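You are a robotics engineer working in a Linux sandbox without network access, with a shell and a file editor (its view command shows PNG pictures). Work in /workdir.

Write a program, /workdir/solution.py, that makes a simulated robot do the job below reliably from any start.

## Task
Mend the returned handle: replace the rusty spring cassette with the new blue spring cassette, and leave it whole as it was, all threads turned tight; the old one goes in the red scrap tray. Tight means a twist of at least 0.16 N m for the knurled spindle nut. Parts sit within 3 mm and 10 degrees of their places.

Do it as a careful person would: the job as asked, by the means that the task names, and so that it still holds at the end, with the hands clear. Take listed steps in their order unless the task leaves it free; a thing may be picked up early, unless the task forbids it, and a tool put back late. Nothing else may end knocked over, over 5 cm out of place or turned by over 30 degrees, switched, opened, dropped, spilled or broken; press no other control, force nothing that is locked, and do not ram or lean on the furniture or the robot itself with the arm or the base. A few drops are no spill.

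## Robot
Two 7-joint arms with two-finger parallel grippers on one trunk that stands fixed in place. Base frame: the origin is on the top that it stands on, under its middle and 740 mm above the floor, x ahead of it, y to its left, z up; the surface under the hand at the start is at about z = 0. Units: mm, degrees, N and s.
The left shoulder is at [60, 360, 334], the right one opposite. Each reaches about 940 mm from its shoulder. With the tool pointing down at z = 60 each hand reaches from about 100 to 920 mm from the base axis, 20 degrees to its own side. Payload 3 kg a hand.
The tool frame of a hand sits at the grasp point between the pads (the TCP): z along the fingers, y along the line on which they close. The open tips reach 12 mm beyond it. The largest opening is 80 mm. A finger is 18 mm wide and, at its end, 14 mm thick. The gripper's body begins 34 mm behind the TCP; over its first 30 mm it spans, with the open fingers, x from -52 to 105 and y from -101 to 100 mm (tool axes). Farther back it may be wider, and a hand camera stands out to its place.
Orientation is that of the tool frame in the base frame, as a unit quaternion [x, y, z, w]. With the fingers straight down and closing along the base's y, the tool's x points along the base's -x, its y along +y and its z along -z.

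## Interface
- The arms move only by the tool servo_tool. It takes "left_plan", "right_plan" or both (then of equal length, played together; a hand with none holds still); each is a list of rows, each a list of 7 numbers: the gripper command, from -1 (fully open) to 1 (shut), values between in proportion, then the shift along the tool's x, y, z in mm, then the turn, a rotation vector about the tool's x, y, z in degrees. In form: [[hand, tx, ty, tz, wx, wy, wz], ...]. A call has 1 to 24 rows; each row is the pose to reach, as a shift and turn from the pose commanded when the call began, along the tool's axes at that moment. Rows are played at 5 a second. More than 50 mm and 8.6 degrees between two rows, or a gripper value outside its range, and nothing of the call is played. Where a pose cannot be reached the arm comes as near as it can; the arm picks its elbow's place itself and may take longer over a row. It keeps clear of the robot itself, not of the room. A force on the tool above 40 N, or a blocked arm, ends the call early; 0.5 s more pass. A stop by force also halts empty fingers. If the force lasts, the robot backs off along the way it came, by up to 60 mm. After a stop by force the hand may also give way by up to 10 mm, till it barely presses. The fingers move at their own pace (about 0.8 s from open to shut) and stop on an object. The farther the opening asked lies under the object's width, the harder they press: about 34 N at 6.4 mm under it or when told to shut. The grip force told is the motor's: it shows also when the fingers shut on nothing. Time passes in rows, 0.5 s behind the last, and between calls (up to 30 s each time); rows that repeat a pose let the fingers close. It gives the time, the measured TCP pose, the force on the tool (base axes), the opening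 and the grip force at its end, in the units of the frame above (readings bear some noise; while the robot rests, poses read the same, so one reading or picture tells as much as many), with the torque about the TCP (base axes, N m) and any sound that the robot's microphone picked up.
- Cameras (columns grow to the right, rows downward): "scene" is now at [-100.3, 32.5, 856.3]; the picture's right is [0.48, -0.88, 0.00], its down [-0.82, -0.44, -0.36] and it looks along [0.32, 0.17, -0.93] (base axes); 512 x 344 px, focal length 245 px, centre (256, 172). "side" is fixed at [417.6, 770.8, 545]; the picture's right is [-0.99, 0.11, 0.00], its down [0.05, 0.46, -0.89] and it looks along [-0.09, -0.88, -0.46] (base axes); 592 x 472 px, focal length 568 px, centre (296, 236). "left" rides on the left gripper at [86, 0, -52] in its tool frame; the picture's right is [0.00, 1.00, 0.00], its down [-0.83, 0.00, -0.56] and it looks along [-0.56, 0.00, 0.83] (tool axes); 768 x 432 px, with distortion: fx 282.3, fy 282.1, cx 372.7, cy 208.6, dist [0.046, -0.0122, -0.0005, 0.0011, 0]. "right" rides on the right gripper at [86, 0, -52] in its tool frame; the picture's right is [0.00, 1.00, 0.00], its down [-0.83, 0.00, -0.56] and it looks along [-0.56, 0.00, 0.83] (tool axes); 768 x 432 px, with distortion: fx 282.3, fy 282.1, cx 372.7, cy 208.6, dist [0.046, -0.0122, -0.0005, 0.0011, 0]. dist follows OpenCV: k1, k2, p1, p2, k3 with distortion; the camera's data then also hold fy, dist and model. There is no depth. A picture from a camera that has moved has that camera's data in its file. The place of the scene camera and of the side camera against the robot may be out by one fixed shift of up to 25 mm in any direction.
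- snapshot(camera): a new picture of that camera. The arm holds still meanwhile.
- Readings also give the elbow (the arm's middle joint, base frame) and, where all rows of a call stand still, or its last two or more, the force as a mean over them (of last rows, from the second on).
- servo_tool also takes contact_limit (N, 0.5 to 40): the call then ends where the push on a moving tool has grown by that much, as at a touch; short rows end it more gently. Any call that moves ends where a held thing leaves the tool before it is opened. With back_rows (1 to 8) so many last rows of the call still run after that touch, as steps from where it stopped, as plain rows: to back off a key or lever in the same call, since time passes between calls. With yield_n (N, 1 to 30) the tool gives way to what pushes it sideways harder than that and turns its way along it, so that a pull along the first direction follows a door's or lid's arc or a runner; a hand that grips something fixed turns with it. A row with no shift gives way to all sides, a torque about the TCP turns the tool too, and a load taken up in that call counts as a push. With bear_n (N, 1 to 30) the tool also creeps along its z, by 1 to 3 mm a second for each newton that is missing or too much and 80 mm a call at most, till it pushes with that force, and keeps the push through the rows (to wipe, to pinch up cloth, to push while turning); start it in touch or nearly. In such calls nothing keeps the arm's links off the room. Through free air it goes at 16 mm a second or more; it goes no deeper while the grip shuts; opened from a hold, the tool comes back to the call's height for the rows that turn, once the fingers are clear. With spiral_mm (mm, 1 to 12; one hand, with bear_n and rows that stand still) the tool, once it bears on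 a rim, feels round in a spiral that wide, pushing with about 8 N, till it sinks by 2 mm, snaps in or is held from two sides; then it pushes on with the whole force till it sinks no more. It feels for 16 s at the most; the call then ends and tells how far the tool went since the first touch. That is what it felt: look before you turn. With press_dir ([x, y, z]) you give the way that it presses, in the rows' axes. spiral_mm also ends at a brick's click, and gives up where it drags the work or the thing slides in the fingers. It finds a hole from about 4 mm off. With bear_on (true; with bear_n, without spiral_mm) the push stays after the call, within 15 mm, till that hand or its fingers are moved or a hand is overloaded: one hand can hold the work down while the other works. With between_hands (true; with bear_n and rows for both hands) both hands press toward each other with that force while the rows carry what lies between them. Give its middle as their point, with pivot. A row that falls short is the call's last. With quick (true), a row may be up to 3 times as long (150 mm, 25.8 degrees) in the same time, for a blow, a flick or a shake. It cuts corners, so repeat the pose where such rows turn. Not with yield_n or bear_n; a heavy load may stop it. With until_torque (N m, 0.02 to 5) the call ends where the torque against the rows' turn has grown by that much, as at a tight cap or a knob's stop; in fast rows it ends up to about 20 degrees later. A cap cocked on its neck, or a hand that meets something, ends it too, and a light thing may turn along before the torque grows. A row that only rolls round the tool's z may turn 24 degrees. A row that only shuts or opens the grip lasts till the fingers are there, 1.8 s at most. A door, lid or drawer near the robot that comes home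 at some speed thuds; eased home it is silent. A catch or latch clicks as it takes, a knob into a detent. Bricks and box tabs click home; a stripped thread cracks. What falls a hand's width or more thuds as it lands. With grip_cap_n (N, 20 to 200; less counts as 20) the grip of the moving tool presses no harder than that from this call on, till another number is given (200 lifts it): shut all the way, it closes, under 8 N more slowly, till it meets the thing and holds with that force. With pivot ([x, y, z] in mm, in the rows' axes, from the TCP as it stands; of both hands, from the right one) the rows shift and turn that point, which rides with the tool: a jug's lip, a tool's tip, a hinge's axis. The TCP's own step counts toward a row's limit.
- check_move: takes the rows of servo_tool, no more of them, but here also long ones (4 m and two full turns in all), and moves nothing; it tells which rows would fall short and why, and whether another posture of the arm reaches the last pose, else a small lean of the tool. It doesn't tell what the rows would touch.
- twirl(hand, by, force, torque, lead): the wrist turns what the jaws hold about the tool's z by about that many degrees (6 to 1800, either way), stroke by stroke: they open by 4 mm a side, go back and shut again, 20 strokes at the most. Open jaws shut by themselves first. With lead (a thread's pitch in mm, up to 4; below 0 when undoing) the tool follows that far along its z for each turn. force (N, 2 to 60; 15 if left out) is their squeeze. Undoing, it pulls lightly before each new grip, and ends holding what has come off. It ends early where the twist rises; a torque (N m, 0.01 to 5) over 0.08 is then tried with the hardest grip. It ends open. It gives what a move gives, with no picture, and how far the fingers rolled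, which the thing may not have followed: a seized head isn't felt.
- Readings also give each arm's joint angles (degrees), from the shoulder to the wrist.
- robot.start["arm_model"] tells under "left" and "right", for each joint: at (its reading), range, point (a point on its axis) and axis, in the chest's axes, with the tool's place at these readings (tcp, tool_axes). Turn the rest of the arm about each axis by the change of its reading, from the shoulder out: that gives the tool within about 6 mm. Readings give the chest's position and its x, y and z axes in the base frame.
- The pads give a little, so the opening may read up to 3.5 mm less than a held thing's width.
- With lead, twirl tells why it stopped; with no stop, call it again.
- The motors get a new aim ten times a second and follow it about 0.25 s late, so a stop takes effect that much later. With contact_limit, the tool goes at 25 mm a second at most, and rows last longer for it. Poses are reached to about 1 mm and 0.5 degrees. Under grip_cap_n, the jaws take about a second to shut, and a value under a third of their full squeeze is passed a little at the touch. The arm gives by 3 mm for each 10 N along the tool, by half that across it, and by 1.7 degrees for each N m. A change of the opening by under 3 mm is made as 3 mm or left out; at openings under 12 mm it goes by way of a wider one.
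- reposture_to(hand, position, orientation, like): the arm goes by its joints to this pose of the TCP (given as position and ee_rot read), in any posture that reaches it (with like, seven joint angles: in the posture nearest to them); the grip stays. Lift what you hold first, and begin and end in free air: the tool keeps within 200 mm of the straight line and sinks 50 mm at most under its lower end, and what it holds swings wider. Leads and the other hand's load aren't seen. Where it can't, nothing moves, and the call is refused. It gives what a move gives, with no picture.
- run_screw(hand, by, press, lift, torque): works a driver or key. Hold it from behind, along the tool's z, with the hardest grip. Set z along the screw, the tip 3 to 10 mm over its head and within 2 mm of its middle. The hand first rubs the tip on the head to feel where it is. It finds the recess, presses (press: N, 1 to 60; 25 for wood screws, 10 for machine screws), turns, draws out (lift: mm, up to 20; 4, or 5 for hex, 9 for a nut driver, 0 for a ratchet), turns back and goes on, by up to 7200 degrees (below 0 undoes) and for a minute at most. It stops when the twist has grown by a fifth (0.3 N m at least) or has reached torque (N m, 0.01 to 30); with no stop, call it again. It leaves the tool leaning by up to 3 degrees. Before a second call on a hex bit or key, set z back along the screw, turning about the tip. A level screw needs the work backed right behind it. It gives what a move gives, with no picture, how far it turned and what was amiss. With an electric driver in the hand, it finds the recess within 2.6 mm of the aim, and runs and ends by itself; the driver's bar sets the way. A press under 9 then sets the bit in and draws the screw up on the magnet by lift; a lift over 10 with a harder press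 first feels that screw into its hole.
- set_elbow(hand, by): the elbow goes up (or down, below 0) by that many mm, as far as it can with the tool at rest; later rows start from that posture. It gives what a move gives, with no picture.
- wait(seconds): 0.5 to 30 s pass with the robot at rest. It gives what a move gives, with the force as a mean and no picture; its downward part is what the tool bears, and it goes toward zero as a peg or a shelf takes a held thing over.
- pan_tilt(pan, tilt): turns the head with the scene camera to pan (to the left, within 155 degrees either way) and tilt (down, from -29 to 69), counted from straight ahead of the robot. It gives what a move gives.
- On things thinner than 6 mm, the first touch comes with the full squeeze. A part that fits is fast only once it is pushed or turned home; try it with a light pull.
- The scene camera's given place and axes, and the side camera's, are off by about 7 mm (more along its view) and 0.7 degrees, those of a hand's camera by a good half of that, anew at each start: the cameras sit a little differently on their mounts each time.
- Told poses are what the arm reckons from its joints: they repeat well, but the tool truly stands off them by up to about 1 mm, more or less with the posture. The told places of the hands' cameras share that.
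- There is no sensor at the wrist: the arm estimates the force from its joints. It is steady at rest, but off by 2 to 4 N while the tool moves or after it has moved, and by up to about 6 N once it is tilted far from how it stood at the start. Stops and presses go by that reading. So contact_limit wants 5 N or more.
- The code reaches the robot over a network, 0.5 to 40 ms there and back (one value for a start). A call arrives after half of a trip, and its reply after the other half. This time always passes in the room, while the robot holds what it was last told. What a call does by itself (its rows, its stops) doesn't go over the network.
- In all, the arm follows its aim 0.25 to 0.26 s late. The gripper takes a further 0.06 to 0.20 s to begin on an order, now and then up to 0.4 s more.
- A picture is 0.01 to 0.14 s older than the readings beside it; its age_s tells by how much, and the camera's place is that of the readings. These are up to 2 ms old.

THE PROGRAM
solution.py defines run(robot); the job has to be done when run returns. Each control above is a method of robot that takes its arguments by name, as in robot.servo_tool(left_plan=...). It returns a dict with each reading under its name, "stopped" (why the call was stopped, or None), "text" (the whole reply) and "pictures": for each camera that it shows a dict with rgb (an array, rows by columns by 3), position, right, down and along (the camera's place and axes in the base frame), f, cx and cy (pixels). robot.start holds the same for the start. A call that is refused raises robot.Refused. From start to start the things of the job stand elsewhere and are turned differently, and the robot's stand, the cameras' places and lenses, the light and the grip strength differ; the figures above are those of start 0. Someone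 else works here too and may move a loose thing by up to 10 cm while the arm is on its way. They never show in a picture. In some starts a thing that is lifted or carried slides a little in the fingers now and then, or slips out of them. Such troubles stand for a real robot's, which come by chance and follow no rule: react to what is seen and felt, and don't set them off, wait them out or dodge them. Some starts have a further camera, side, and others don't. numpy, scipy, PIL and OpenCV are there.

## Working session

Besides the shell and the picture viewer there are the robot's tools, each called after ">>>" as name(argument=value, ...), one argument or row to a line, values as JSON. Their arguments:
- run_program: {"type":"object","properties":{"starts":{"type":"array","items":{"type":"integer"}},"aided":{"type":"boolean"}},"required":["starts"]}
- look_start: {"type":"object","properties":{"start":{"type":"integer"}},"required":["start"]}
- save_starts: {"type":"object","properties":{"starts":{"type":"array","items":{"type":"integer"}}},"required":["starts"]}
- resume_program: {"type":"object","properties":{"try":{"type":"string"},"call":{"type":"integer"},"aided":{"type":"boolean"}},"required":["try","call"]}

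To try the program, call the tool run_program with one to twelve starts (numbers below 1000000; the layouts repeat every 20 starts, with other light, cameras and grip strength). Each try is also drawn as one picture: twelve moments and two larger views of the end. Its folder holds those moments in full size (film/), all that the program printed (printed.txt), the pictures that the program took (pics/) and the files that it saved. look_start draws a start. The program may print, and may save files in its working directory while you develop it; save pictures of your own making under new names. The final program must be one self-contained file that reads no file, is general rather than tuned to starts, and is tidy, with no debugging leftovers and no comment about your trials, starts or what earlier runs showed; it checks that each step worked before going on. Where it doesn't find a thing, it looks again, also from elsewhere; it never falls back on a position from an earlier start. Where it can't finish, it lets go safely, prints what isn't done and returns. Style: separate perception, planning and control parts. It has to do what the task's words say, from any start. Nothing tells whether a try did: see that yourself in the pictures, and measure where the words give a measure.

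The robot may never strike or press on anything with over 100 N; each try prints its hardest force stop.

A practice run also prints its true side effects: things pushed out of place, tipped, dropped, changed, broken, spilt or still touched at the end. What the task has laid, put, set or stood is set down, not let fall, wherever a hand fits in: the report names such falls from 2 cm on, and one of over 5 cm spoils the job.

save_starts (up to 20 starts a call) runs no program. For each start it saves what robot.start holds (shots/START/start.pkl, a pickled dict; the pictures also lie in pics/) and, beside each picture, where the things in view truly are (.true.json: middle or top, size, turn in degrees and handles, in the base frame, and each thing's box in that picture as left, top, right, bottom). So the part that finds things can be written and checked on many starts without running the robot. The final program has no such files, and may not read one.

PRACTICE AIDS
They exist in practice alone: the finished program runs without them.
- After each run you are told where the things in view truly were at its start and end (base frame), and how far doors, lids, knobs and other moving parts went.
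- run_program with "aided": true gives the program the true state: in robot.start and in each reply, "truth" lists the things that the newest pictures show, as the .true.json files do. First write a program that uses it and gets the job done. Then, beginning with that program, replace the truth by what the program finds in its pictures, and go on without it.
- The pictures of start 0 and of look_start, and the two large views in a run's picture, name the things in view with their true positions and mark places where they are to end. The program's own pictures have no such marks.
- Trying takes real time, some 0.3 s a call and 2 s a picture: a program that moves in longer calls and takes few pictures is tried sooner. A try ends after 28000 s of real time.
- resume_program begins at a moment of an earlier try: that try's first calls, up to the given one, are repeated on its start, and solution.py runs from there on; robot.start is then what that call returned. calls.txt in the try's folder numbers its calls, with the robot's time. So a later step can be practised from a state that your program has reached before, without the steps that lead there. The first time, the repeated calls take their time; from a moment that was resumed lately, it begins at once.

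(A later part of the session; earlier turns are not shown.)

```bash
cd /workdir; python3 dev/t13.py 026 027 | grep ^spind | sed 's/spind //; s/start//; s/dyaw \S* share//; s/ tell.*//; s/  */ /g' | paste - - - | cut -c1-200; awk 'length>120' src/*.py | wc -l; wc -l src/*.py
```

```text
spin 1 62 z102 d [0. 0. 0.] 0.92->0.87 ['t0']	find 1 88 z80 d [-0. 0. 0.] 0.33->0.33	spin 1 91 z102 d [-0.5 0.5 0. ] 0.44->0.54 ['t0']
spin 1 93 z102 d [-0.5 0.5 0. ] 0.25->0.25 ['t0']	spin 1 95 z102 d [-0.5 0.5 0. ] 0.27->0.25 []	spin 1 97 z102 d [-0.5 0.5 0. ] 0.13->0.13 []
spin 1 99 z102 d [-0.5 0.5 0. ] 0.46->0.46 ['t0']	find 1 102 z80 d [ 0.1 -0. 0. ] 0.46->0.46	find 1 104 z80 d [ -7.3 -14.3 0. ] 0.27->0.38
spin 1 107 z102 d [-0.5 0.5 0. ] 0.63->0.63 ['t0']	spin 1 109 z102 d [-0.5 0.5 0. ] 0.38->0.33 ['t0']	spin 1 111 z102 d [-0.5 0.5 0. ] 0.17->0.19 ['t0']
spin 1 114 z108 d [-0.5 0.5 6.2] 0.42->0.69 ['t0']	spin 11 49 z102 d [0. 0. 0.] 0.92->0.92 ['t0']	find 11 67 z80 d [0. 0.2 0. ] 0.77->0.71
find 11 77 z80 d [-0. -0.1 0. ] 0.73->0.71	spin 13 56 z102 d [0. 0. 0.] 0.50->0.90 ['t0']	find 13 73 z80 d [ 0. -0. 0.] 0.71->0.71
find 13 83 z80 d [ 0.1 -0. 0. ] 0.56->0.58	spin 16 64 z102 d [0. 0. 0.] 0.96->0.94 ['t0']	find 16 90 z80 d [0.8 2.9 0. ] 0.35->0.33
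spin 19 48 z102 d [0. 0. 0.] 0.88->0.90 ['t0']	find 19 67 z80 d [ 0. -0. 0.] 0.77->0.77	find 19 69 z80 d [-0. -0.1 0. ] 0.79->0.79
find 19 79 z80 d [0. 0.1 0. ] 0.81->0.79	spin 3 55 z102 d [0. 0. 0.] 0.92->0.65 ['t0']	spin 3 71 z102 d [ 0.4 -0.2 0. ] 0.90->0.88 ['t0']
spin 3 74 z108 d [ 0.4 -0.2 0. ] 0.75->0.73 ['t0']	spin 3 76 z108 d [ 0.4 -0.2 0. ] 0.65->0.67 ['t0']	find 3 92 z80 d [-0.1 0.1 0. ] 0.58->0.60
find 3 102 z80 d [ 0. -0. 0.] 0.62->0.60	spin 8 71 z102 d [0. 0. 0.] 0.87->0.90 ['t0']	find 8 90 z80 d [ 0. -0. 0.] 0.73->0.83
find 8 100 z80 d [-0. 0. 0.] 0.83->0.83	spin 1 108 z102 d [0. 0. 0.] 0.83->0.77 []	find 1 126 z0 d [-0. -0.2 0. ] 0.73->0.79
find 1 143 z0 d [-0. -0. 0.] 0.79->0.79	find 1 174 z0 d [ 0. -0. 0.] 0.67->0.65	
4
  236 src/a_head.py
  348 src/b_perception.py
  530 src/c_planning.py
  592 src/d_control.py
 1706 total
```

>>> run_program(
  starts=[1,8],
  aided=true,
)

```text
start 1: the program ran to its end; ended at 1053 s after 526 calls; force stops 0; side effects: none; picture: runs/028_start1/film.png
truly, at the start (base frame, mm): blue spring cassette middle [358.0, -275.0, 7.0], turned -49.0 degrees; dust cup middle [300.0, -20.0, 100.0], turned -90.0 degrees; red scrap tray top [290.0, 260.0, 4.0], turned -90.0 degrees; returns carton middle [620.0, 410.0, 65.0], turned -88.0 degrees; handle leaflet middle [539.0, 37.0, 133.0], turned -80.0 degrees; foam block middle [870.0, 340.0, 130.0]; test bin middle [620.0, -500.0, 38.0], turned -93.0 degrees; red scrap tray middle [290.0, 260.0, 13.0], turned -90.0 degrees
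truly, at the end (base frame, mm): blue spring cassette middle [159.0, 255.0, 22.0], turned 102.0 degrees; stop cam middle [106.0, 81.0, 5.0], turned -180.0 degrees; dust cup middle [141.0, -120.0, 20.0], turned 117.0 degrees; rusty spring cassette middle [268.0, 285.0, 11.0], turned 83.0 degrees; red scrap tray top [288.0, 261.0, 4.0], turned -88.0 degrees
/0  dq 4
   #518 look left {'blue': ([159.0, 255.0, 22.0], 102.0, 90), 'rust': ([268.0, 285.0, 11.0], 83.0, 180)}
  fallen blue spri 1  TRUE [159.0, 255.0, 22.0] y102.0 t90
Stopped the blue spring cassette is not to be seen
   #519 1042s l servo1  (332.1 -269.7 339.5 y-0.2 t34.1) f[1,1,0] op57.8/0  
   #520 1044s l repos  (289.7 -147.6 404.7 y0.6 t14.8) q[54,5,8,101,12,83,60] f[1,-1,0] op57.8/0  dq 3
   #521 1046s l repos  (245.1 16.7 388.2 y-2.1 t0.4) q[62,-30,0,140,0,70,60] f[0,0,1] op57.8/0  dq 0
   #522 1047s l repos  (462.7 172.0 389.8 y12.4 t11.4) q[52,-23,-28,132,1,68,38] f[1,1,1] op57.8/0  dq 3
   #523 1050s l repos  (548.8 468.7 362.4 y30.5 t14.5) q[47,-16,-60,123,1,67,19] f[1,1,1] op57.8/0  dq 1
   #524 1051s l repos  (412.0 786.5 354.6 y49.9 t10.2) q[40,-10,-90,115,0,65,0] f[2,0,1] op57.8/0  dq 0
   #525 1052s l servo1  (412.3 786.3 355.0 y49.8 t10.1) f[2,0,0] op57.8/0  
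   #526 1053s l repos  (412.4 786.2 355.0 y49.8 t10.1) q[40,-10,-90,115,0,65,0] f[2,1,0] op57.8/0  dq 0
............................................................................................................................................................................................................................................................................................................................................................................................................................................................................................................................................................................................................................................................................................................................................................................................................................................................................................................................................................................................................................................................................................................................................................................................................................................................................................................................................................................................................................................................................................................................................................

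start 8: the program ran to its end; ended at 796 s after 332 calls; force stops 0; side effects: none; picture: runs/028_start8/film.png
truly, at the start (base frame, mm): blue spring cassette middle [362.0, -179.0, 7.0], turned 12.0 degrees; dust cup middle [250.0, -70.0, 100.0], turned -90.0 degrees; red scrap tray top [240.0, 210.0, 4.0], turned -90.0 degrees; foam block middle [820.0, 290.0, 130.0]; test bin middle [570.0, -550.0, 38.0], turned -93.0 degrees; handle leaflet middle [561.0, -152.0, 133.0], turned -89.0 degrees; returns carton middle [570.0, 360.0, 65.0], turned -88.0 degrees; foam block middle [920.0, 290.0, 130.0]; open lock box middle [950.0, -30.0, 155.0], turned 90.0 degrees
truly, at the end (base frame, mm): blue spring cassette middle [362.0, -179.0, 7.0], turned 12.0 degrees; stop cam middle [329.0, 270.0, 5.0], turned -92.0 degrees; knurled spindle nut middle [350.0, 191.0, 13.0], turned 0.0 degrees; dust cup middle [373.0, 230.0, 28.0], turned -12.0 degrees; rusty spring cassette middle [270.0, 228.0, 11.0], turned -26.0 degrees; red scrap tray top [242.0, 211.0, 4.0], turned -91.0 degrees; test bin middle [570.0, -550.0, 38.0], turned -93.0 degrees
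12,83,60] f[-4,0,-1] op57.0/0  dq 2
   #324 763s l repos  (248.8 18.1 387.3 y-1.9 t0.2) q[62,-30,-1,140,0,70,60] f[-4,1,0] op57.0/0  dq 1
   #325 765s l repos  (417.1 200.8 387.5 y15.2 t0.1) q[23,-30,1,140,0,70,39] f[-1,-1,-1] op57.0/0  dq 1
   #326 766s l repos  (440.5 447.3 387.7 y32.6 t0.2) q[-13,-30,0,140,0,70,20] f[-2,0,0] op57.0/0  dq 0
   #327 768s l repos  (310.8 658.8 388.6 y50.1 t0.3) q[-50,-30,0,140,0,70,0] f[-2,-1,0] op57.0/0  dq 0
   #328 770s l repos  (349.7 697.1 389.7 y48.2 t11.2) q[-21,-23,-29,132,0,68,0] f[-3,0,1] op57.0/0  dq 1
   #329 771s l repos  (383.5 741.5 362.0 y48.5 t14.4) q[8,-16,-58,124,1,67,-1] f[-4,1,0] op57.0/0  dq 2
   #330 773s l repos  (413.0 785.9 355.1 y49.9 t10.1) q[40,-10,-90,115,0,65,0] f[-2,0,-1] op57.0/0  dq 0
  leg blue spri None 10.8s
  leg blue spri None 10.9s
   #331 796s l servo1  (413.1 785.6 355.0 y49.9 t10.1) f[-2,-1,-1] op57.0/0  
   #332 796s l repos  (413.1 785.6 355.0 y49.9 t10.1) q[39,-10,-89,115,0,65,0] f[-2,0,-1] op57.0/0  dq 1
.........................................................................................................................................................................................................................................................................................................................................................................................................................................................................................................................................................................................................................................................................................................................................................................................................................................................................................................................................................................................................................................................................................................................................................................................................................................................................................................................................................................................................................................................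...................................................................................................
```

```bash
cd /workdir; ls; wc -l src/*.py; ls runs | tail -20; grep -E "DROP|RECOVERED|INSPECT|fallen|leg |Stopped|Trying|UPSIDE|Traceback" runs/028_start1/printed.txt | cut -c1-220 | head -70
```

```text
__pycache__
bak
dev
pics
runs
shots
solution.py
src
start0
v
  236 src/a_head.py
  348 src/b_perception.py
  530 src/c_planning.py
  592 src/d_control.py
 1706 total
024_start15
024_start17
024_start18
024_start5
024_start6
024_start9
025_start1
026_start1
026_start11
026_start13
026_start16
026_start19
026_start2
026_start3
026_start4
026_start7
026_start8
027_start1
028_start1
028_start8
  leg dust cup ('left', '(299.6 -19.3 108.0 y0.0 t0.0)', 'aside 0', 'direct', 'cost 1.2') 0.4s
  leg dust cup ('left', '(143.0 -81.4 30.5 y135.0 t20.0)', 'aside 0', 'direct', 'cost 2.6') 1.0s
DROP dust cup rel [ 169. -224.    0.]
  fallen dust cup 2 0.76 (471 -240 26) t88 b-151 | 0.67 (471 -240 26) t86 b-151 | 0.53 (474 -238 27) t84 b30 TRUE [472.0, -240.0, 28.0] y-60.0 t90
  INSPECT dust cup 3 0.61 (472 -240 29) t89 b30 TRUE [472.0, -240.0, 28.0] y-60.0 t90
  leg dust cup ('left', '(468.3 -241.9 32.5 y-150.1 t50.0)', 'aside 0', 'righting, to tilt 21', 'cost 2.5') 2.0s
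  fallen dust cup 2 0.64 (143 -152 20) t3 b-57 | 0.39 (141 -152 27) t75 b163 | 0.39 (141 -152 27) t75 b162 TRUE [143.0, -153.0, 20.0] y19.0 t0
  INSPECT dust cup 3 0.59 (143 -153 19) t2 b2 TRUE [143.0, -153.0, 20.0] y19.0 t0
  leg dust cup ('left', '(143.1 -152.6 28.0 y0.0 t0.0)', 'aside 0', 'direct', 'cost 0.7') 3.6s
RECOVERED dust cup TRUE [140.0, -120.0, 20.0] y19.0 t0
  leg dust cup ('left', '(142.2 -121.2 30.5 y150.0 t20.0)', 'aside 0', 'direct', 'cost 2.6') 1.0s
DROP dust cup rel [118. 328.   0.]
  fallen dust cup 2 0.78 (425 306 27) t88 b106 | 0.78 (424 306 27) t88 b106 | 0.77 (424 306 26) t89 b105 TRUE [424.0, 306.0, 28.0] y16.0 t90
  INSPECT dust cup 3 0.75 (423 308 28) t86 b107 TRUE [424.0, 306.0, 28.0] y16.0 t90
  leg dust cup ('left', '(421.9 312.2 31.7 y107.5 t50.0)', 'aside 0', 'righting, to tilt 16', 'cost 4.3') 2.9s
  fallen dust cup 2 0.66 (144 -152 20) t4 b10 | 0.39 (143 -152 24) t74 b180 | 0.39 (143 -152 23) t75 b179 TRUE [145.0, -153.0, 20.0] y117.0 t0
  INSPECT dust cup 3 0.58 (144 -152 19) t3 b16 TRUE [145.0, -153.0, 20.0] y117.0 t0
  leg dust cup ('left', '(145.2 -151.7 28.0 y0.0 t0.0)', 'aside 0', 'direct', 'cost 0.7') 3.5s
RECOVERED dust cup TRUE [141.0, -120.0, 20.0] y117.0 t0
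  leg spindle n ('left', '(299.6 -19.3 115.8 y0.0 t0.0)', 'aside 0', 'direct', 'cost 4.6') 1.0s
  leg spindle n ('left', '(182.9 -199.7 16.3 y180.0 t20.0)', 'aside 0', 'direct', 'cost 9.7') 27.6s
  leg spindle n ('left', '(382.1 403.7 16.3 y-135.0 t20.0)', 'aside 0', 'direct', 'cost 4.0') 0.8s
DROP spindle nut rel [-150.  283.    0.]
  fallen spindle n 1 0.87 (300 -24 101) t58 b156 | 0.67 (315 5 114) t58 b-91 | 0.61 (455 50 12) t89 b-51 TRUE [160.0, 272.0, 13.0] y-166.0 t90
  INSPECT spindle n 3 0.64 (300 -20 102) t60 b113 TRUE [160.0, 272.0, 13.0] y-166.0 t90
  leg spindle n None 0.4s
Stopped no arm can carry the spindle nut to its place
  leg stop cam ('left', '(300.1 -19.9 106.8 y-90.0 t0.0)', 'aside 0', 'direct', 'cost 4.6') 1.1s
  leg stop cam ('left', '(416.4 402.2 16.3 y-29.9 t20.0)', 'aside 0', 'direct', 'cost 6.5') 15.3s
  leg stop cam ('left', '(380.9 403.3 16.3 y-122.4 t20.0)', 'aside 0', 'direct', 'cost 4.5') 0.8s
DROP stop cam rel [-110. -223.    0.]
  fallen stop cam 2 0.98 (182 -236 13) t90 b-6 | 0.96 (182 -237 11) t89 b-9 TRUE [183.0, -236.0, 18.0] y-98.0 t90
  INSPECT stop cam 3 0.98 (183 -235 16) t88 b-7 TRUE [183.0, -236.0, 18.0] y-98.0 t90
  leg stop cam ('left', '(185.0 -235.0 22.1 y173.4 t20.0)', 'aside 0', 'righting, to tilt 28', 'cost 10.7') 4.4s
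  fallen stop cam 1 1.00 (100 81 13) t5 b115 | 1.00 (100 81 12) t8 b122 | 1.00 (100 80 12) t21 b46 TRUE [106.0, 81.0, 5.0] y-180.0 t0
  fallen stop cam 1 1.00 (290 25 93) t89 b179 | 1.00 (290 8 114) t90 b1 | 0.99 (309 26 93) t87 b0 TRUE [106.0, 81.0, 5.0] y-180.0 t0
  INSPECT stop cam 3 0.68 (299 29 82) t81 b-97 TRUE [106.0, 81.0, 5.0] y-180.0 t0
  leg stop cam None 1.4s
Stopped no arm can carry the stop cam to its place
  leg rusty spr ('left', '(300.1 -21.5 96.9 y-90.0 t10.0)', 'aside 0', 'direct', 'cost 3.9') 2.2s
  leg rusty spr ('left', '(417.2 401.6 18.0 y-27.7 t20.0)', 'aside 0', 'direct', 'cost 6.4') 14.2s
DROP rusty spring cassette rel [-52. 321.   0.]
  fallen rusty spr 1 0.94 (267 284 11) t9 b-31 | 0.93 (267 283 21) t15 b-173 | 0.92 (266 283 22) t6 b-43 TRUE [268.0, 285.0, 11.0] y83.0 t180
  fallen rusty spr 1  TRUE [268.0, 285.0, 11.0] y83.0 t180
  fallen rusty spr 1 0.91 (266 283 10) t30 b-4 | 0.91 (263 279 22) t38 b-2 | 0.67 (259 286 22) t83 b-26 TRUE [268.0, 285.0, 11.0] y83.0 t180
  fallen rusty spr 1 0.21 (452 193 18) t68 b78 | 0.17 (318 248 22) t57 b100 | 0.13 (307 231 23) t79 b9 TRUE [268.0, 285.0, 11.0] y83.0 t180
  fallen rusty spr 1 0.98 (268 280 22) t13 b-34 | 0.98 (268 280 22) t13 b-32 | 0.98 (267 280 21) t14 b-25 TRUE [268.0, 285.0, 11.0] y83.0 t180
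  fallen rusty spr 1  TRUE [268.0, 285.0, 11.0] y83.0 t180
Stopped the rusty spring cassette is not to be seen
  leg blue spri ('left', '(354.8 -270.8 18.0 y-49.0 t20.0)', 'aside 0', 'direct', 'cost 2.9') 1.0s
DROP blue spring cassette rel [ 134. -290.    0.]
  fallen blue spri 2 0.97 (440 -312 22) t88 b-29 | 0.97 (440 -312 22) t90 b-31 | 0.51 (432 -314 15) t72 b149 TRUE [440.0, -314.0, 22.0] y-30.0 t90
  INSPECT blue spri 3 0.97 (439 -314 22) t90 b149 TRUE [440.0, -314.0, 22.0] y-30.0 t90
  leg blue spri ('left', '(437.1 -312.9 27.9 y-30.9 t20.0)', 'aside 0', 'righting, to tilt 30', 'cost 2.9') 3.5s
  fallen blue spri 2 0.80 (343 -278 14) t18 b-134 | 0.42 (343 -289 16) t86 b-84 | 0.36 (348 -272 20) t70 b49 TRUE [343.0, -279.0, 7.0] y-150.0 t0
  INSPECT blue spri 3 0.94 (345 -278 7) t12 b98 TRUE [343.0, -279.0, 7.0] y-150.0 t0
  leg blue spri ('left', '(345.1 -277.9 15.9 y-82.1 t0.0)', 'aside 0', 'direct', 'cost 0.9') 2.3s
RECOVERED blue spring cassette TRUE [340.0, -281.0, 7.0] y-157.0 t0
  leg blue spri ('left', '(345.1 -277.7 18.0 y-155.9 t20.0)', 'aside 0', 'direct', 'cost 2.9') 0.8s
DROP blue spring cassette rel [-139.  270.    0.]
  fallen blue spri 1 0.23 (-47 33 18) t41 b-25 | 0.22 (-112 8 18) t26 b-176 | 0.18 (-99 71 19) t61 b158 TRUE [159.0, 255.0, 22.0] y102.0 t90
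  fallen blue spri 1 1.00 (158 260 19) t74 b103 | 1.00 (158 260 18) t74 b105 | 0.36 (170 264 20) t72 b92 TRUE [159.0, 255.0, 22.0] y102.0 t90
  fallen blue spri 1 0.18 (164 247 6) t22 b92 TRUE [159.0, 255.0, 22.0] y102.0 t90
  fallen blue spri 1 1.00 (156 258 19) t76 b97 | 0.83 (153 261 19) t78 b95 | 0.41 (163 260 19) t80 b85 TRUE [159.0, 255.0, 22.0] y102.0 t90
  fallen blue spri 1  TRUE [159.0, 255.0, 22.0] y102.0 t90
Stopped the blue spring cassette is not to be seen
```

```bash
cd /workdir; cat src/a_head.py
```

```text
"""Mend the returned handle: swap its rusty spring cassette for the new blue one.

The stack on the square spindle is, from below: spring cassette, stop cam, knurled nut, dust cup.
Units are mm, degrees, N and s. Poses are 4 x 4 matrices in the base frame unless named otherwise.
The file has four parts: what the things look like, perception, planning and control.
"""
import contextlib
import itertools
from dataclasses import dataclass

import cv2
import numpy as np
from scipy.ndimage import gaussian_filter1d
from scipy.optimize import least_squares
from scipy.spatial.transform import Rotation


class Trouble(Exception):
    """A step could not be done."""


class Mishap(Trouble):
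    """Something went wrong that another try may put right."""


class Blocked(Mishap):
    """The arm did not get to where it was sent."""


# ======================================================================================
# Poses
# ======================================================================================

def shift(x, y, z):
    pose = np.eye(4)
    pose[:3, 3] = x, y, z
    return pose


def turn(x, y, z):
    pose = np.eye(4)
    pose[:3, :3] = Rotation.from_rotvec([x, y, z], degrees=True).as_matrix()
    return pose


def frame(place, yaw=0.0):
    return shift(*place) @ turn(0, 0, yaw)


def tool_pose(place, yaw, lean=0.0):
    """Fingers down, the camera toward yaw + 180; a lean tips the fingers toward the camera's side."""
    return frame(place, yaw) @ turn(0, 180, 0) @ turn(0, lean, 0)


def raised(pose, height):
    return shift(0, 0, height) @ pose


def inverse(pose):
    return np.linalg.inv(pose)


def carry(pose, points):
    """Points (n, 3) moved by one pose or by a stack of them."""
    return points @ np.swapaxes(pose[..., :3, :3], -1, -2) + pose[..., None, :3, 3]


def heading(pose):
    return bearing(pose[:3, 0])


def tilt(pose):
    return float(np.degrees(np.arccos(min(1.0, abs(pose[2, 2])))))


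def wrap(angle):
    return (angle + 180.0) % 360.0 - 180.0


def apart(a, b):
    """Level distance between two poses."""
    return float(np.linalg.norm(a[:2, 3] - b[:2, 3]))


def unit(vectors):
    return vectors / (np.linalg.norm(vectors, axis=-1, keepdims=True) + 1e-9)


def bearing(vector):
    return float(np.degrees(np.arctan2(vector[1], vector[0])))


def rotation_vector(pose):
    return Rotation.from_matrix(pose[:3, :3]).as_rotvec(degrees=True)


def grid(half_x, half_y, step):
    x, y = np.meshgrid(np.arange(-half_x, half_x + 1e-6, step), np.arange(-half_y, half_y + 1e-6, step))
    return np.c_[x.ravel(), y.ravel(), np.zeros(x.size)]


# ======================================================================================
# The things
# ======================================================================================
# An outline is an array of edge points, one row each: place (3), level outward normal (2), the
# height of the wall under the edge, the colour channel, and whether the inside is higher (1) or
# lower (-1) in that channel, or either (0).

LIGHT, BLUE, YELLOW, RED, BROWN = range(5)


def ring(radius, z, channel, sign, count, wall=0.0, skip=0.0):
    angle = np.radians(np.linspace(skip, 360 - skip, count, endpoint=bool(skip)))
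    c, s = np.cos(angle), np.sin(angle)
    return np.c_[radius * c, radius * s, np.full(count, z), c, s, np.tile([wall, channel, sign], (count, 1))]


def side(start, end, z, channel, sign, count, wall=0.0):
    """A straight edge with the inside to its left."""
    start, along = np.array(start, float), np.subtract(end, start)
    points = start + np.linspace(0.15, 0.85, count)[:, None] * along
    normal = np.array([along[1], -along[0]]) / np.linalg.norm(along)
    return np.c_[points, np.tile([z, *normal, wall, channel, sign], (count, 1))]


def oblong(x0, x1, y0, y1, z, channel, sign, count, wall=0.0):
    corners = [(x0, y0), (x1, y0), (x1, y1), (x0, y1)]
    return np.vstack([side(corners[i], corners[(i + 1) % 4], z, channel, sign, count, wall) for i in range(4)])


def lug(root, reach, half, z, channel, sign):
    corners = [(root, -half), (reach, -half), (reach, half), (root, half)]
    return np.vstack([side(corners[i], corners[i + 1], z, channel, sign, 6, z) for i in range(3)])


def drum_edges(radius, height, channel, sign, bore):
    """The edges that a round part shows from any side, with x toward the camera: its contour, and those on its face."""
    flanks = [(0, s * radius, z, 0, s, 0, channel, sign) for s in (-1, 1) for z in np.linspace(0.15, 0.85, 5) * height]
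    return (np.vstack([ring(radius, height, channel, sign, 24, wall=height), flanks]),
            np.vstack([ring(radius, height, LIGHT, 0, 7, skip=110) * [-1, 1, 1, -1, 1, 1, 1, 1],
                       ring(bore, height, channel if sign else LIGHT, -1, 12 * (bore > 0))]))


@dataclass(frozen=True, eq=False)
class Part:
    """A loose round part. Its frame is under its middle, with x toward the lug, if it has one."""
    name: str
    radius: float
    height: float
    reach: float          # radius with the lug
    rise: float           # how far above its underside the finger tips take it
    rests: tuple          # heights at which its underside may rest on the spindle, its seat first
    lug_way: float        # its yaw in the handle
    rings: np.ndarray     # the edges that look the same however it is turned
    marks: np.ndarray     # the edges that show how it is turned
    body: tuple           # the edges that it shows however it has fallen
    tint: tuple           # the range of its hue (red is 0, yellow 90) and that of its saturation
    telltale: tuple       # an edge that only one face has (radius, channel, sign), and whether that is the underside

    @property
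    def seat(self):
        return self.rests[0]

    @property
    def keyed(self):
        return len(self.marks) > 0

    @property
    def opening(self):
        """How wide the jaws open to go round it."""
        return 2 * self.radius + 20

    @property
    def outline(self):
        return np.vstack([self.rings, self.marks])

    @property
    def flip(self):
        """From its frame to the frame that it seems to have when it lies upside down, and back."""
        return shift(0, 0, self.height) @ turn(180, 0, 0)

    def middle(self, pose):
        return pose[:3, 3] + pose[:3, 2] * self.height / 2

    def middle_height(self, upness):
        """How high its middle is above level ground, where its axis has that upward part."""
        return self.radius * np.sqrt(np.maximum(0, 1 - upness ** 2)) + self.height / 2 * np.abs(upness)


def cassette(name, channel, tint, telltale):
    marks = np.vstack([lug(18.7, 24.0, 3.5, 12, channel, 1), oblong(-4.2, 4.2, -4.2, 4.2, 13, channel, -1, 4)])
    return Part(name, 18.7, 13, 24.3, 3.5, (80, SQUARE_TOP, STUD_TOP), -90,
                ring(18.7, 13, channel, 1, 48, wall=13, skip=18), marks,
                drum_edges(18.7, 13, channel, 1, 4.7), tint, telltale)


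# The handle's frame is on the bench under the spindle, with y toward the yellow label.
HOLDER_FOOT = 8.0
PLATE_TOP = 80.0
SQUARE_TOP = 101.0
STUD_TOP = 110.0
LABEL = oblong(-12, 12, 40, 80, PLATE_TOP, YELLOW, 1, 10)
HOLDER = np.vstack([LABEL, side((-55, 150), (-55, -150), 8, LIGHT, -1, 16, wall=8),
                    side((-55, -150), (55, -150), 8, LIGHT, -1, 6, wall=8),
                    side((55, -150), (55, 150), 8, LIGHT, -1, 16, wall=8),
                    side((55, 150), (-55, 150), 8, LIGHT, -1, 6, wall=8)])
PLATE = np.vstack([LABEL] + [side((32 * s, y * s), (32 * s, (y + 60) * s), PLATE_TOP, LIGHT, 1, 8)
                             for s in (-1, 1) for y in (-92, 32)])
THREAD_PITCH = 1.0
THREAD_TURNS = 6.2

NO_MARKS = np.zeros((0, 8))
NEW = cassette("blue spring cassette", BLUE, (-140, -90, 0.12, 9), (16.0, BLUE, -1, False))
OLD = cassette("rusty spring cassette", BROWN, (9, 45, 0.14, 9), None)
CAM = Part("stop cam", 13.2, 9, 22.5, 1.8, (93, SQUARE_TOP, STUD_TOP), 90,
           ring(13.2, 8.6, YELLOW, 1, 36, wall=8.2, skip=30),
           np.vstack([lug(13.2, 22.0, 5.0, 7, YELLOW, 1), oblong(-4.25, 4.25, -4.25, 4.25, 9, YELLOW, -1, 5)]),
           drum_edges(13.2, 9, YELLOW, 1, 4.7), (45, 85, 0.2, 9), None)
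NUT = Part("spindle nut", 12.8, 12, 13, 1.8, (102, 102 + THREAD_TURNS * THREAD_PITCH), 0,
           np.vstack([ring(12.8, 12, LIGHT, 0, 32, wall=12), ring(3.3, 12, LIGHT, -1, 20)]), NO_MARKS,
           drum_edges(12.8, 12, LIGHT, 0, 3.3), (-180, 180, 0, 0.3), (9.2, LIGHT, 1, True))
CUP = Part("dust cup", 28, 40, 28, 16, (80,), 0,
           np.vstack([ring(28, 38, channel, 1, 48, wall=38) for channel in (YELLOW, LIGHT)]), NO_MARKS,
           drum_edges(28, 40, YELLOW, 1, 0), (35, 95, 0.04, 0.2), (26.0, LIGHT, -1, True))

TRAY = oblong(-55, 55, -75, 75, 26, RED, 1, 10, wall=26)
TRAY_FLOOR = 4.0

# The leaflet's frame is under the middle of its front edge, with x away from the reader. Its print is
# given as patches (left, right, bottom, top, brightness) on the sloping board.
LEAFLET_SLOPE = turn(0, 30, 0)
LEAFLET_PRINT = [(195, -70, 280, 296, -1), (-62, -192, 48, 90, -1), (-55, -180, 126, 136, -1),
                 (80, 0, 72, 84, -1), (20, -35, 46, 64, -1), (180, 115, 192, 210, -1), (95, -195, 144, 154, -1),
                 (198, 130, 14, 32, -1), (-58, -195, 14, 32, 1), (-58, -195, 102, 118, 1), (95, -45, 14, 30, 1),
                 (95, -45, 118, 136, 1), (195, 108, 146, 172, 1), (95, -195, 226, 240, 1), (-85, -200, 280, 298, 1)]
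```

```bash
cd /workdir; cat src/b_perception.py
```

```text
# ======================================================================================
# Perception
# ======================================================================================

class View:
    """One picture of a hand camera: colour channels, and where points of the room lie in it."""

    def __init__(self, picture, mount_error):
        rgb = picture["rgb"].astype(np.float32)
        middle = rgb[: rgb.shape[0] * 2 // 3].reshape(-1, 3)[::5]
        plain = middle[middle.sum(1) > np.percentile(middle.sum(1), 45)]
        cast = np.median(plain / (plain.mean(1, keepdims=True) + 1), axis=0)
        rgb = cv2.GaussianBlur(rgb / (cast * np.median(plain.mean(1)) + 1), (0, 0), 0.6)
        r, g, b = np.moveaxis(rgb, 2, 0)
        self.rgb = rgb
        grey = (r + g + b) / 3
        self.channels = np.stack([np.sqrt(grey), b - r, (r + g) / 2 - b, 1.5 * (r - g), (g - b) / (grey + 0.1)], axis=-1)
        axes = np.array([picture["right"], picture["down"], picture["along"]], float).T
        self.told = np.eye(4)
        self.told[:3, :3] = Rotation.from_matrix(axes).as_matrix()
        self.told[:3, 3] = picture["position"]
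        self.lens = picture["f"], picture.get("fy", picture["f"]), picture["cx"], picture["cy"]
        self.distortion = np.array(picture.get("dist", np.zeros(5)), float)
        self.correct(mount_error)

    def correct(self, mount_error):
        self.pose = self.told @ shift(*mount_error[:3]) @ turn(*mount_error[3:])
        self.place = self.pose[:3, 3]
        self.aim = self.place - self.pose[:3, 2] * self.place[2] / min(self.pose[2, 2], -0.3)

    def project(self, points):
        local = (points - self.place) @ self.pose[:3, :3]
        depth = np.maximum(local[..., 2], 1.0)
        x, y = np.clip(local[..., 0] / depth, -1.6, 1.6), np.clip(local[..., 1] / depth, -1.2, 1.2)
        k1, k2, p1, p2, k3 = self.distortion
        r2 = x * x + y * y
        stretch = 1 + r2 * (k1 + r2 * (k2 + r2 * k3))
        fx, fy, cx, cy = self.lens
        return np.stack([cx + fx * (x * stretch + 2 * p1 * x * y + p2 * (r2 + 2 * x * x)),
                         cy + fy * (y * stretch + 2 * p2 * x * y + p1 * (r2 + 2 * y * y))], axis=-1)

    def inside(self, pixels):
        rows, columns = self.channels.shape[:2]
        u, v = pixels[..., 0], pixels[..., 1]
        return (u >= 1) & (u < columns - 2) & (v >= 1) & (v < rows - 2)

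    def sample(self, pixels, channel):
        """Interpolated values of the given channels; outside the picture those of its border."""
        rows, columns = self.channels.shape[:2]
        u, v = np.clip(pixels[..., 0], 0, columns - 1.001), np.clip(pixels[..., 1], 0, rows - 1.001)
        i, j = v.astype(int), u.astype(int)
        a, b, c = v - i, u - j, self.channels
        return ((c[i, j, channel] * (1 - b) + c[i, j + 1, channel] * b) * (1 - a)
                + (c[i + 1, j, channel] * (1 - b) + c[i + 1, j + 1, channel] * b) * a)

    def pixel_size(self, points):
        return np.linalg.norm(points - self.place, axis=-1) / self.lens[0]

    def seen_edges(self, outline, pose, offsets=0.0):
        """Places and normals of an outline's edges; a wall that faces the camera ends at its foot."""
        normals = outline[:, 3:5] @ pose[:3, :2].T
        points = carry(pose, outline[:, :3]) + offsets
        facing = ((self.place - points) * normals).sum(-1) > 0
        return points - (facing * outline[:, 5])[..., None] * pose[:3, 2], normals


def contrast(view, outline, points, normals, width, plain=0.15):
    """How well (up to 1) the picture shows each of the outline's edges, for sets of their places and normals.

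    A step as large as plain counts nearly in full. One that may go either way must stand out from the grain inside.
    """
    channel, sign = outline[:, 6].astype(int), outline[:, 7]
    across = normals * np.maximum(width, view.pixel_size(points))[..., None]
    outside = view.project(points + across)
    inner = view.sample(view.project(points - across), channel)
    step = inner - view.sample(outside, channel)
    grain = 0 if sign.all() else inner - view.sample(view.project(points - 2.2 * across), channel)
    return np.tanh(np.where(sign == 0, np.abs(step) - np.abs(grain), step * sign) / plain) * view.inside(outside)


def batches(rows):
    return np.array_split(rows, len(rows) // 1500 + 1)


def contrast_scores(view, outline, pose, offsets, width=1.2):
    """How well the outline fits the picture with its pose moved by each of the offsets."""
    return np.concatenate([contrast(view, outline, *view.seen_edges(outline, pose, batch[:, None]), width).mean(1)
                           for batch in batches(offsets)])


def best_turn(view, outline, pose, yaws, offsets, width=1.2):
    """The best of the pose's variants, turned by the yaws and moved by the offsets, with its score."""
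    table = np.array([contrast_scores(view, outline, pose @ turn(0, 0, yaw), offsets, width) for yaw in yaws])
    i, j = np.unravel_index(table.argmax(), table.shape)
    return shift(*offsets[j]) @ pose @ turn(0, 0, yaws[i]), table[i, j]


def find_edges(view, outline, pose, reach):
    """For each edge point: the pixel of the strongest fitting edge across it, its normal, its strength."""
    points, normals = view.seen_edges(outline, pose)
    pixels = view.project(points)
    along = view.project(points + 0.5 * np.cross(pose[:3, 2], normals)) - pixels
    across = np.c_[-along[:, 1], along[:, 0]] / (np.linalg.norm(along, axis=1, keepdims=True) + 1e-9)
    across *= np.sign(((view.project(points + 0.5 * normals) - pixels) * across).sum(1))[:, None]
    steps = np.arange(-reach - 3, reach + 3.01, 0.25)
    profile = view.sample(pixels[:, None] + steps[:, None] * across[:, None], outline[:, 6:7].astype(int))
    fall = -gaussian_filter1d(profile, 2.5, axis=1, order=1, mode="nearest") * 12
    fall = np.where(outline[:, 7:8] == 0, np.abs(fall), fall * outline[:, 7:8])
    peak = (fall > np.roll(fall, 1, 1)) & (fall >= np.roll(fall, -1, 1)) & (np.abs(steps) <= reach)
    best = np.argmax(fall * peak * (1 - 0.4 * (steps / reach) ** 2), axis=1).clip(1, len(steps) - 2)
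    before, strength, after = (fall[np.arange(len(best)), best + k] for k in (-1, 0, 1))
    place = steps[best] + 0.125 * (before - after) / np.minimum(before - 2 * strength + after, -1e-9)
    found = peak[np.arange(len(best)), best] & view.inside(pixels)
    return pixels + np.where(found, place, 0)[:, None] * across, across, np.where(found, strength, 0)


def fit_edges(views, outline, pose_of, spread, reaches=(3, 2, 1.5), faint=0.04):
    """Fit parameters, each expected within its spread of zero, so that the outline lies on the edges.

    Returns the parameters and the share of the outline that then lies on an edge.
    """
    spread = np.array(spread, float)
    values = np.zeros(len(spread))

    def misses(values):
        pose = pose_of(values)
        return np.concatenate([((view.project(view.seen_edges(outline, pose)[0]) - pixels) * across).sum(1)
                               for view, (pixels, across, _) in zip(views, edges)])

    for reach in reaches:
        pose = pose_of(values)
        edges = [find_edges(view, outline, pose, reach) for view in views]
        strength = np.concatenate([edge[2] for edge in edges])
        weight = np.clip(strength / (3 * faint), 0, 1) * (strength > faint)
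        scale = reach / 4

        def residuals(values):
            miss = misses(values)
            return np.r_[weight * np.sign(miss) * np.sqrt(np.log1p((miss / scale) ** 2)), values / spread]

        values = least_squares(residuals, values, x_scale=spread, max_nfev=25).x
    return values, float(np.mean((np.abs(misses(values)) < 1.0) & (strength > faint)))


def fit_level(views, outline, pose, **options):
    """Refine the place and yaw of a thing whose height is known."""
    def pose_of(v):
        return shift(v[0], v[1], 0) @ pose @ turn(0, 0, v[2])

    values, share = fit_edges(views, outline, pose_of, (5, 5, 10), **options)
    return pose_of(values), share


def peaks(offsets, scores, count, spacing):
    """The best few offsets that lie apart from one another."""
    scores, chosen = scores.copy(), []
    while len(chosen) < count and np.isfinite(scores.max()):
        chosen.append(offsets[scores.argmax()])
        scores[np.linalg.norm(offsets - chosen[-1], axis=1) < spacing] = -np.inf
    return chosen


def find_part(view, part, near, span, allowed=None):
    """The part's pose, standing at the height of the pose near and within span of it, and the fit's share."""
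    step = float(np.clip(view.pixel_size(near[:3, 3]) * 1.5, 1.2, 2.2))
    offsets = grid(span, span, step)
    offsets = offsets[view.inside(view.project(near[:3, 3] + offsets + [0, 0, part.height]))]
    if allowed is not None and len(offsets):
        offsets = offsets[allowed(near[:3, 3] + offsets)]
    if not len(offsets):
        return near, 0.0
    scores = contrast_scores(view, part.rings[::2], near, offsets)
    yaws = np.arange(0, 360, 6.0) if part.keyed else [0.0]
    tries = [best_turn(view, part.outline, shift(*offset) @ near, yaws, grid(step, step, step / 2))
             for offset in peaks(offsets, scores, 3, part.radius / 2)]
    pose, share = fit_level([view], part.outline, max(tries, key=lambda found: found[1])[0])
    return (pose if part.keyed else frame(pose[:3, 3], heading(near))), share


def find_on_spindle(view, part, handle):
    """The part's pose on the spindle, at its seat or caught higher up, and the fit's share."""
    def at(height):
        yaws = np.arange(0, 360, 5.0) if part.keyed else [0.0]
        pose, _ = best_turn(view, part.outline, raised(handle, height), yaws, grid(1, 1, 1))
        values, share = fit_edges([view], part.outline, lambda v: shift(*v[:3]) @ pose @ turn(0, 0, v[3]),
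                                  (0.4, 0.4, 0.4, 10))
        return frame(raised(handle, height)[:3, 3], heading(pose) + values[3] * part.keyed), share

    return max(map(at, part.rests), key=lambda found: found[1] + 0.1 * (found[0][2, 3] == part.seat))


def tinted(view, part, points):
    """Which of the points are in the picture and have the part's colour there."""
    pixels = view.project(points)
    seen = view.inside(pixels)
    u, v = (pixels * seen[:, None]).round().astype(int).T
    r, g, b = cv2.GaussianBlur(view.rgb, (0, 0), 4 / view.pixel_size(view.aim))[v, u].T
    hue, saturation = np.degrees(np.arctan2(g - b, r - g)), np.hypot(g - b, r - g) / ((r + g + b) / 3 + 0.1)
    least_hue, most_hue, least, most = part.tint
    return seen & (least_hue <= hue) & (hue <= most_hue) & (least <= saturation) & (saturation <= most)


def lie_scores(view, part, lies, width):
    """How well the part fits the picture for each way to lie: a row of its middle and the direction of its axis.

    Half of the score is that of the worst of the four sides, so that a bar or a corner won't pass for the part.
    """
    edges, on_face = np.vstack(part.body), np.repeat([False, True], [len(some) for some in part.body])
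    middles, axes = lies[:, None, :3], lies[:, None, 3:]
    rays = unit(view.place - middles)
    squareness = (rays * axes).sum(-1, keepdims=True)
    z = np.where(squareness < 0, -axes, axes)
    y = unit(np.cross(z, rays))
    turned = np.concatenate([np.cross(y, z), y, z], axis=1)
    points, normals = middles + (edges[:, :3] - [0, 0, part.height / 2]) @ turned, edges[:, 3:5] @ turned[:, :2]
    points -= ((((view.place - points) * normals).sum(-1) > 0) * edges[:, 5])[..., None] * z
    outward = unit((np.abs(squareness) + 0.05) * normals - (normals * rays).sum(-1, keepdims=True) * z)
    values = contrast(view, edges, points, outward, width, plain=0.05)
    weights = np.where(on_face, np.minimum(1, 2 * np.abs(squareness[..., 0])), 1)
    ways = outward @ np.concatenate([y, -y, np.cross(y, rays), np.cross(rays, y)], axis=1).swapaxes(1, 2)
    sides = np.maximum(ways, 0) ** 4 * ~on_face[:, None]
    return ((values * weights).sum(1) / weights.sum(1) + ((values[..., None] * sides).sum(1) / sides.sum(1)).min(1)) / 2


def mean_lie_scores(views, part, lies, width):
    return np.concatenate([np.mean([lie_scores(view, part, batch, width) for view in views], axis=0)
                           for batch in batches(lies)])


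def refine_lie(views, part, lies):
    """Vary the best of the ways to lie ever more finely. Returns the one that fits best, and its score."""
    chance = np.random.default_rng(0)
    spread = np.array([0.4, 0.4, 0.4 if len(views) > 1 else 0.1, 0.05, 0.05, 0.05])
    for width in (3.0, 2.5, 2.0, 1.6, 1.3, 1.0, 0.8, 0.8):
        scores = mean_lie_scores(views, part, lies, width)
        best = lies[np.argsort(-scores)[:40]]
        lies = np.repeat(best, 20, axis=0) + chance.normal(size=(20 * len(best), 6)) * width * spread
        lies = np.vstack([best, np.c_[lies[:, :3], unit(lies[:, 3:])]])
    return best[0], scores.max()


def find_fallen(views, part, places):
    """How the part may lie, flat, leaning or on its side, at any of the places: a few lies, the best scores first."""
    places = places[np.mean([tinted(view, part, places + [0, 0, part.middle_height(0.9)]) for view in views], 0) >= 0.5]
    if not len(places):
        return []
    axes = [(turn(0, 0, yaw) @ turn(0, slope, 0))[:3, 2]
            for slope, yaws in ((0, [0]), (45, range(0, 360, 45)), (90, range(0, 180, 30))) for yaw in yaws]
    lies = np.vstack([np.c_[places + [0, 0, part.middle_height(axis[2])], np.tile(axis, (len(places), 1))]
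                      for axis in axes])
    middles = peaks(lies[:, :3], mean_lie_scores(views, part, lies, 3.0), 5, 15)
    found = [refine_lie(views, part, lies[np.linalg.norm(lies[:, :3] - middle, axis=1) < 10]) for middle in middles]
    return sorted(found, key=lambda lie_and_score: -lie_and_score[1])


def upside_down(view, part, pose):
    """Whether a part that lies flat shows its underside. It takes a close and slanted view to tell."""
    if part.telltale is None:
        return False
    radius, channel, sign, underneath = part.telltale
    near_arc = ring(radius, part.height, channel, sign, 15, skip=135)
    strength = find_edges(view, near_arc, frame(pose[:3, 3], bearing(pose[:3, 3] - view.place)), 2.5)[2]
    return (np.median(strength) > 0.15) == underneath


def colour_blobs(view, channel, least, height, area_range):
    """Level patches of a colour at a height, of about the given area, as poses with y along their length."""
    colour = view.channels[..., channel] / (view.rgb.mean(-1) + 0.15)
    mask = cv2.morphologyEx((colour > least).astype(np.uint8), cv2.MORPH_CLOSE, np.ones((3, 3), np.uint8))
    fx, fy, cx, cy = view.lens
    matrix = np.array([[fx, 0, cx], [0, fy, cy], [0, 0, 1.0]])
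    found = []
    for contour in cv2.findContours(mask, cv2.RETR_EXTERNAL, cv2.CHAIN_APPROX_SIMPLE)[0]:
        flat = cv2.undistortPoints(contour.astype(np.float64), matrix, view.distortion)[:, 0]
        rays = np.c_[flat, np.ones(len(flat))] @ view.pose[:3, :3].T
        if len(rays) < 4 or rays[:, 2].max() > -0.2:
            continue
        points = view.place + rays * ((height - view.place[2]) / rays[:, 2:])
        (x, y), (width, length), angle = cv2.minAreaRect(points[:, :2].astype(np.float32))
        if area_range[0] < width * length < area_range[1]:
            found.append(frame((x, y, 0), wrap(2 * (angle + (90 if width > length else 0))) / 2))
    return found


def find_handle(view):
    """The handle in its holder, found by its yellow label; None if it isn't seen."""
    tries = [best_turn(view, HOLDER, label @ turn(0, 0, way + yaw) @ shift(0, -60, 0), [0.0], grid(4, 4, 2), 3.0)
             for label in colour_blobs(view, YELLOW, 0.45, PLATE_TOP, (550, 1400))
             for way in (0, 180) for yaw in np.arange(-8, 9, 2.0)]
    if not tries:
        return None
    pose, score = max(tries, key=lambda found: found[1])
    return fit_level([view], HOLDER, pose)[0] if score > 0.5 else None


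def find_tray(view, last=None):
    """The red tray, where it was last or elsewhere; None if it isn't seen."""
    guesses = colour_blobs(view, RED, 0.6, 20, (13000, 26000)) + ([] if last is None else [last])
    tries = [fit_level([view], TRAY, tray, reaches=(10, 5, 2.5)) for tray in guesses]
    pose, share = max(tries, key=lambda found: found[1], default=(None, 0))
    return pose if share > 0.4 else None


def find_leaflet(views, handle):
    """The leaflet that stands behind the handle, found by its print; None if it isn't seen."""
    patches = [(np.c_[np.zeros(14), np.tile(np.linspace(left, right, 7), 2), np.repeat([bottom + 2, top - 2], 7)],
                np.full(14, shade)) for left, right, bottom, top, shade in LEAFLET_PRINT]
    spots = carry(LEAFLET_SLOPE, np.vstack([patch[0] for patch in patches]))
    shades = np.concatenate([patch[1] for patch in patches])

    def scores(pose, offsets):
        total = 0.0
        for view in views:
            pixels = view.project(carry(pose, spots) + offsets[:, None])
            seen = view.inside(pixels)
            light = np.minimum(view.sample(pixels, LIGHT), 1.1)
            count = seen.sum(1, keepdims=True) + 1e-6
            light = (light - (light * seen).sum(1, keepdims=True) / count) * seen
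            total = total + (light * shades).sum(1) / np.sqrt(((light ** 2).sum(1) + 0.3) * len(shades))
        return total / len(views)

    pose, score = handle @ shift(200, 0, 0), 0.0
    for offsets, yaws in ((grid(144, 240, 12), np.arange(-32, 33, 4)), (grid(12, 12, 3), np.arange(-4, 5))):
        table = np.array([scores(pose @ turn(0, 0, yaw), offsets) for yaw in yaws])
        i, j = np.unravel_index(table.argmax(), table.shape)
        pose, score = shift(*offsets[j]) @ pose @ turn(0, 0, yaws[i]), table[i, j]
    return pose if score > 0.35 else None


def calibrate(views, handle):
    """From close views of the handle from several sides: the camera's mount error and the handle's pose."""
    label = np.array([[0, 60, PLATE_TOP]])
    seen = [view.project(carry(best_turn(view, PLATE, handle, [0.0], grid(14, 14, 1))[0], label)) for view in views]
    spread = np.array([4, 4, 4, 0.4, 0.4, 0.4, 10, 10, 2])

    def pose_of(values):
        for view in views:
            view.correct(values[:6])
        return shift(*values[6:8], 0) @ handle @ turn(0, 0, values[8])

    def label_misses(values):
        middle = carry(pose_of(values), label)
        return np.r_[np.ravel([view.project(middle) - pixel for view, pixel in zip(views, seen)]) / 2, values / spread]

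    rough = least_squares(label_misses, np.zeros(9)).x
    values, share = fit_edges(views, PLATE, lambda values: pose_of(rough + values), spread, reaches=(6, 3, 2, 1.5))
    return (rough + values)[:6], pose_of(rough + values), share
```

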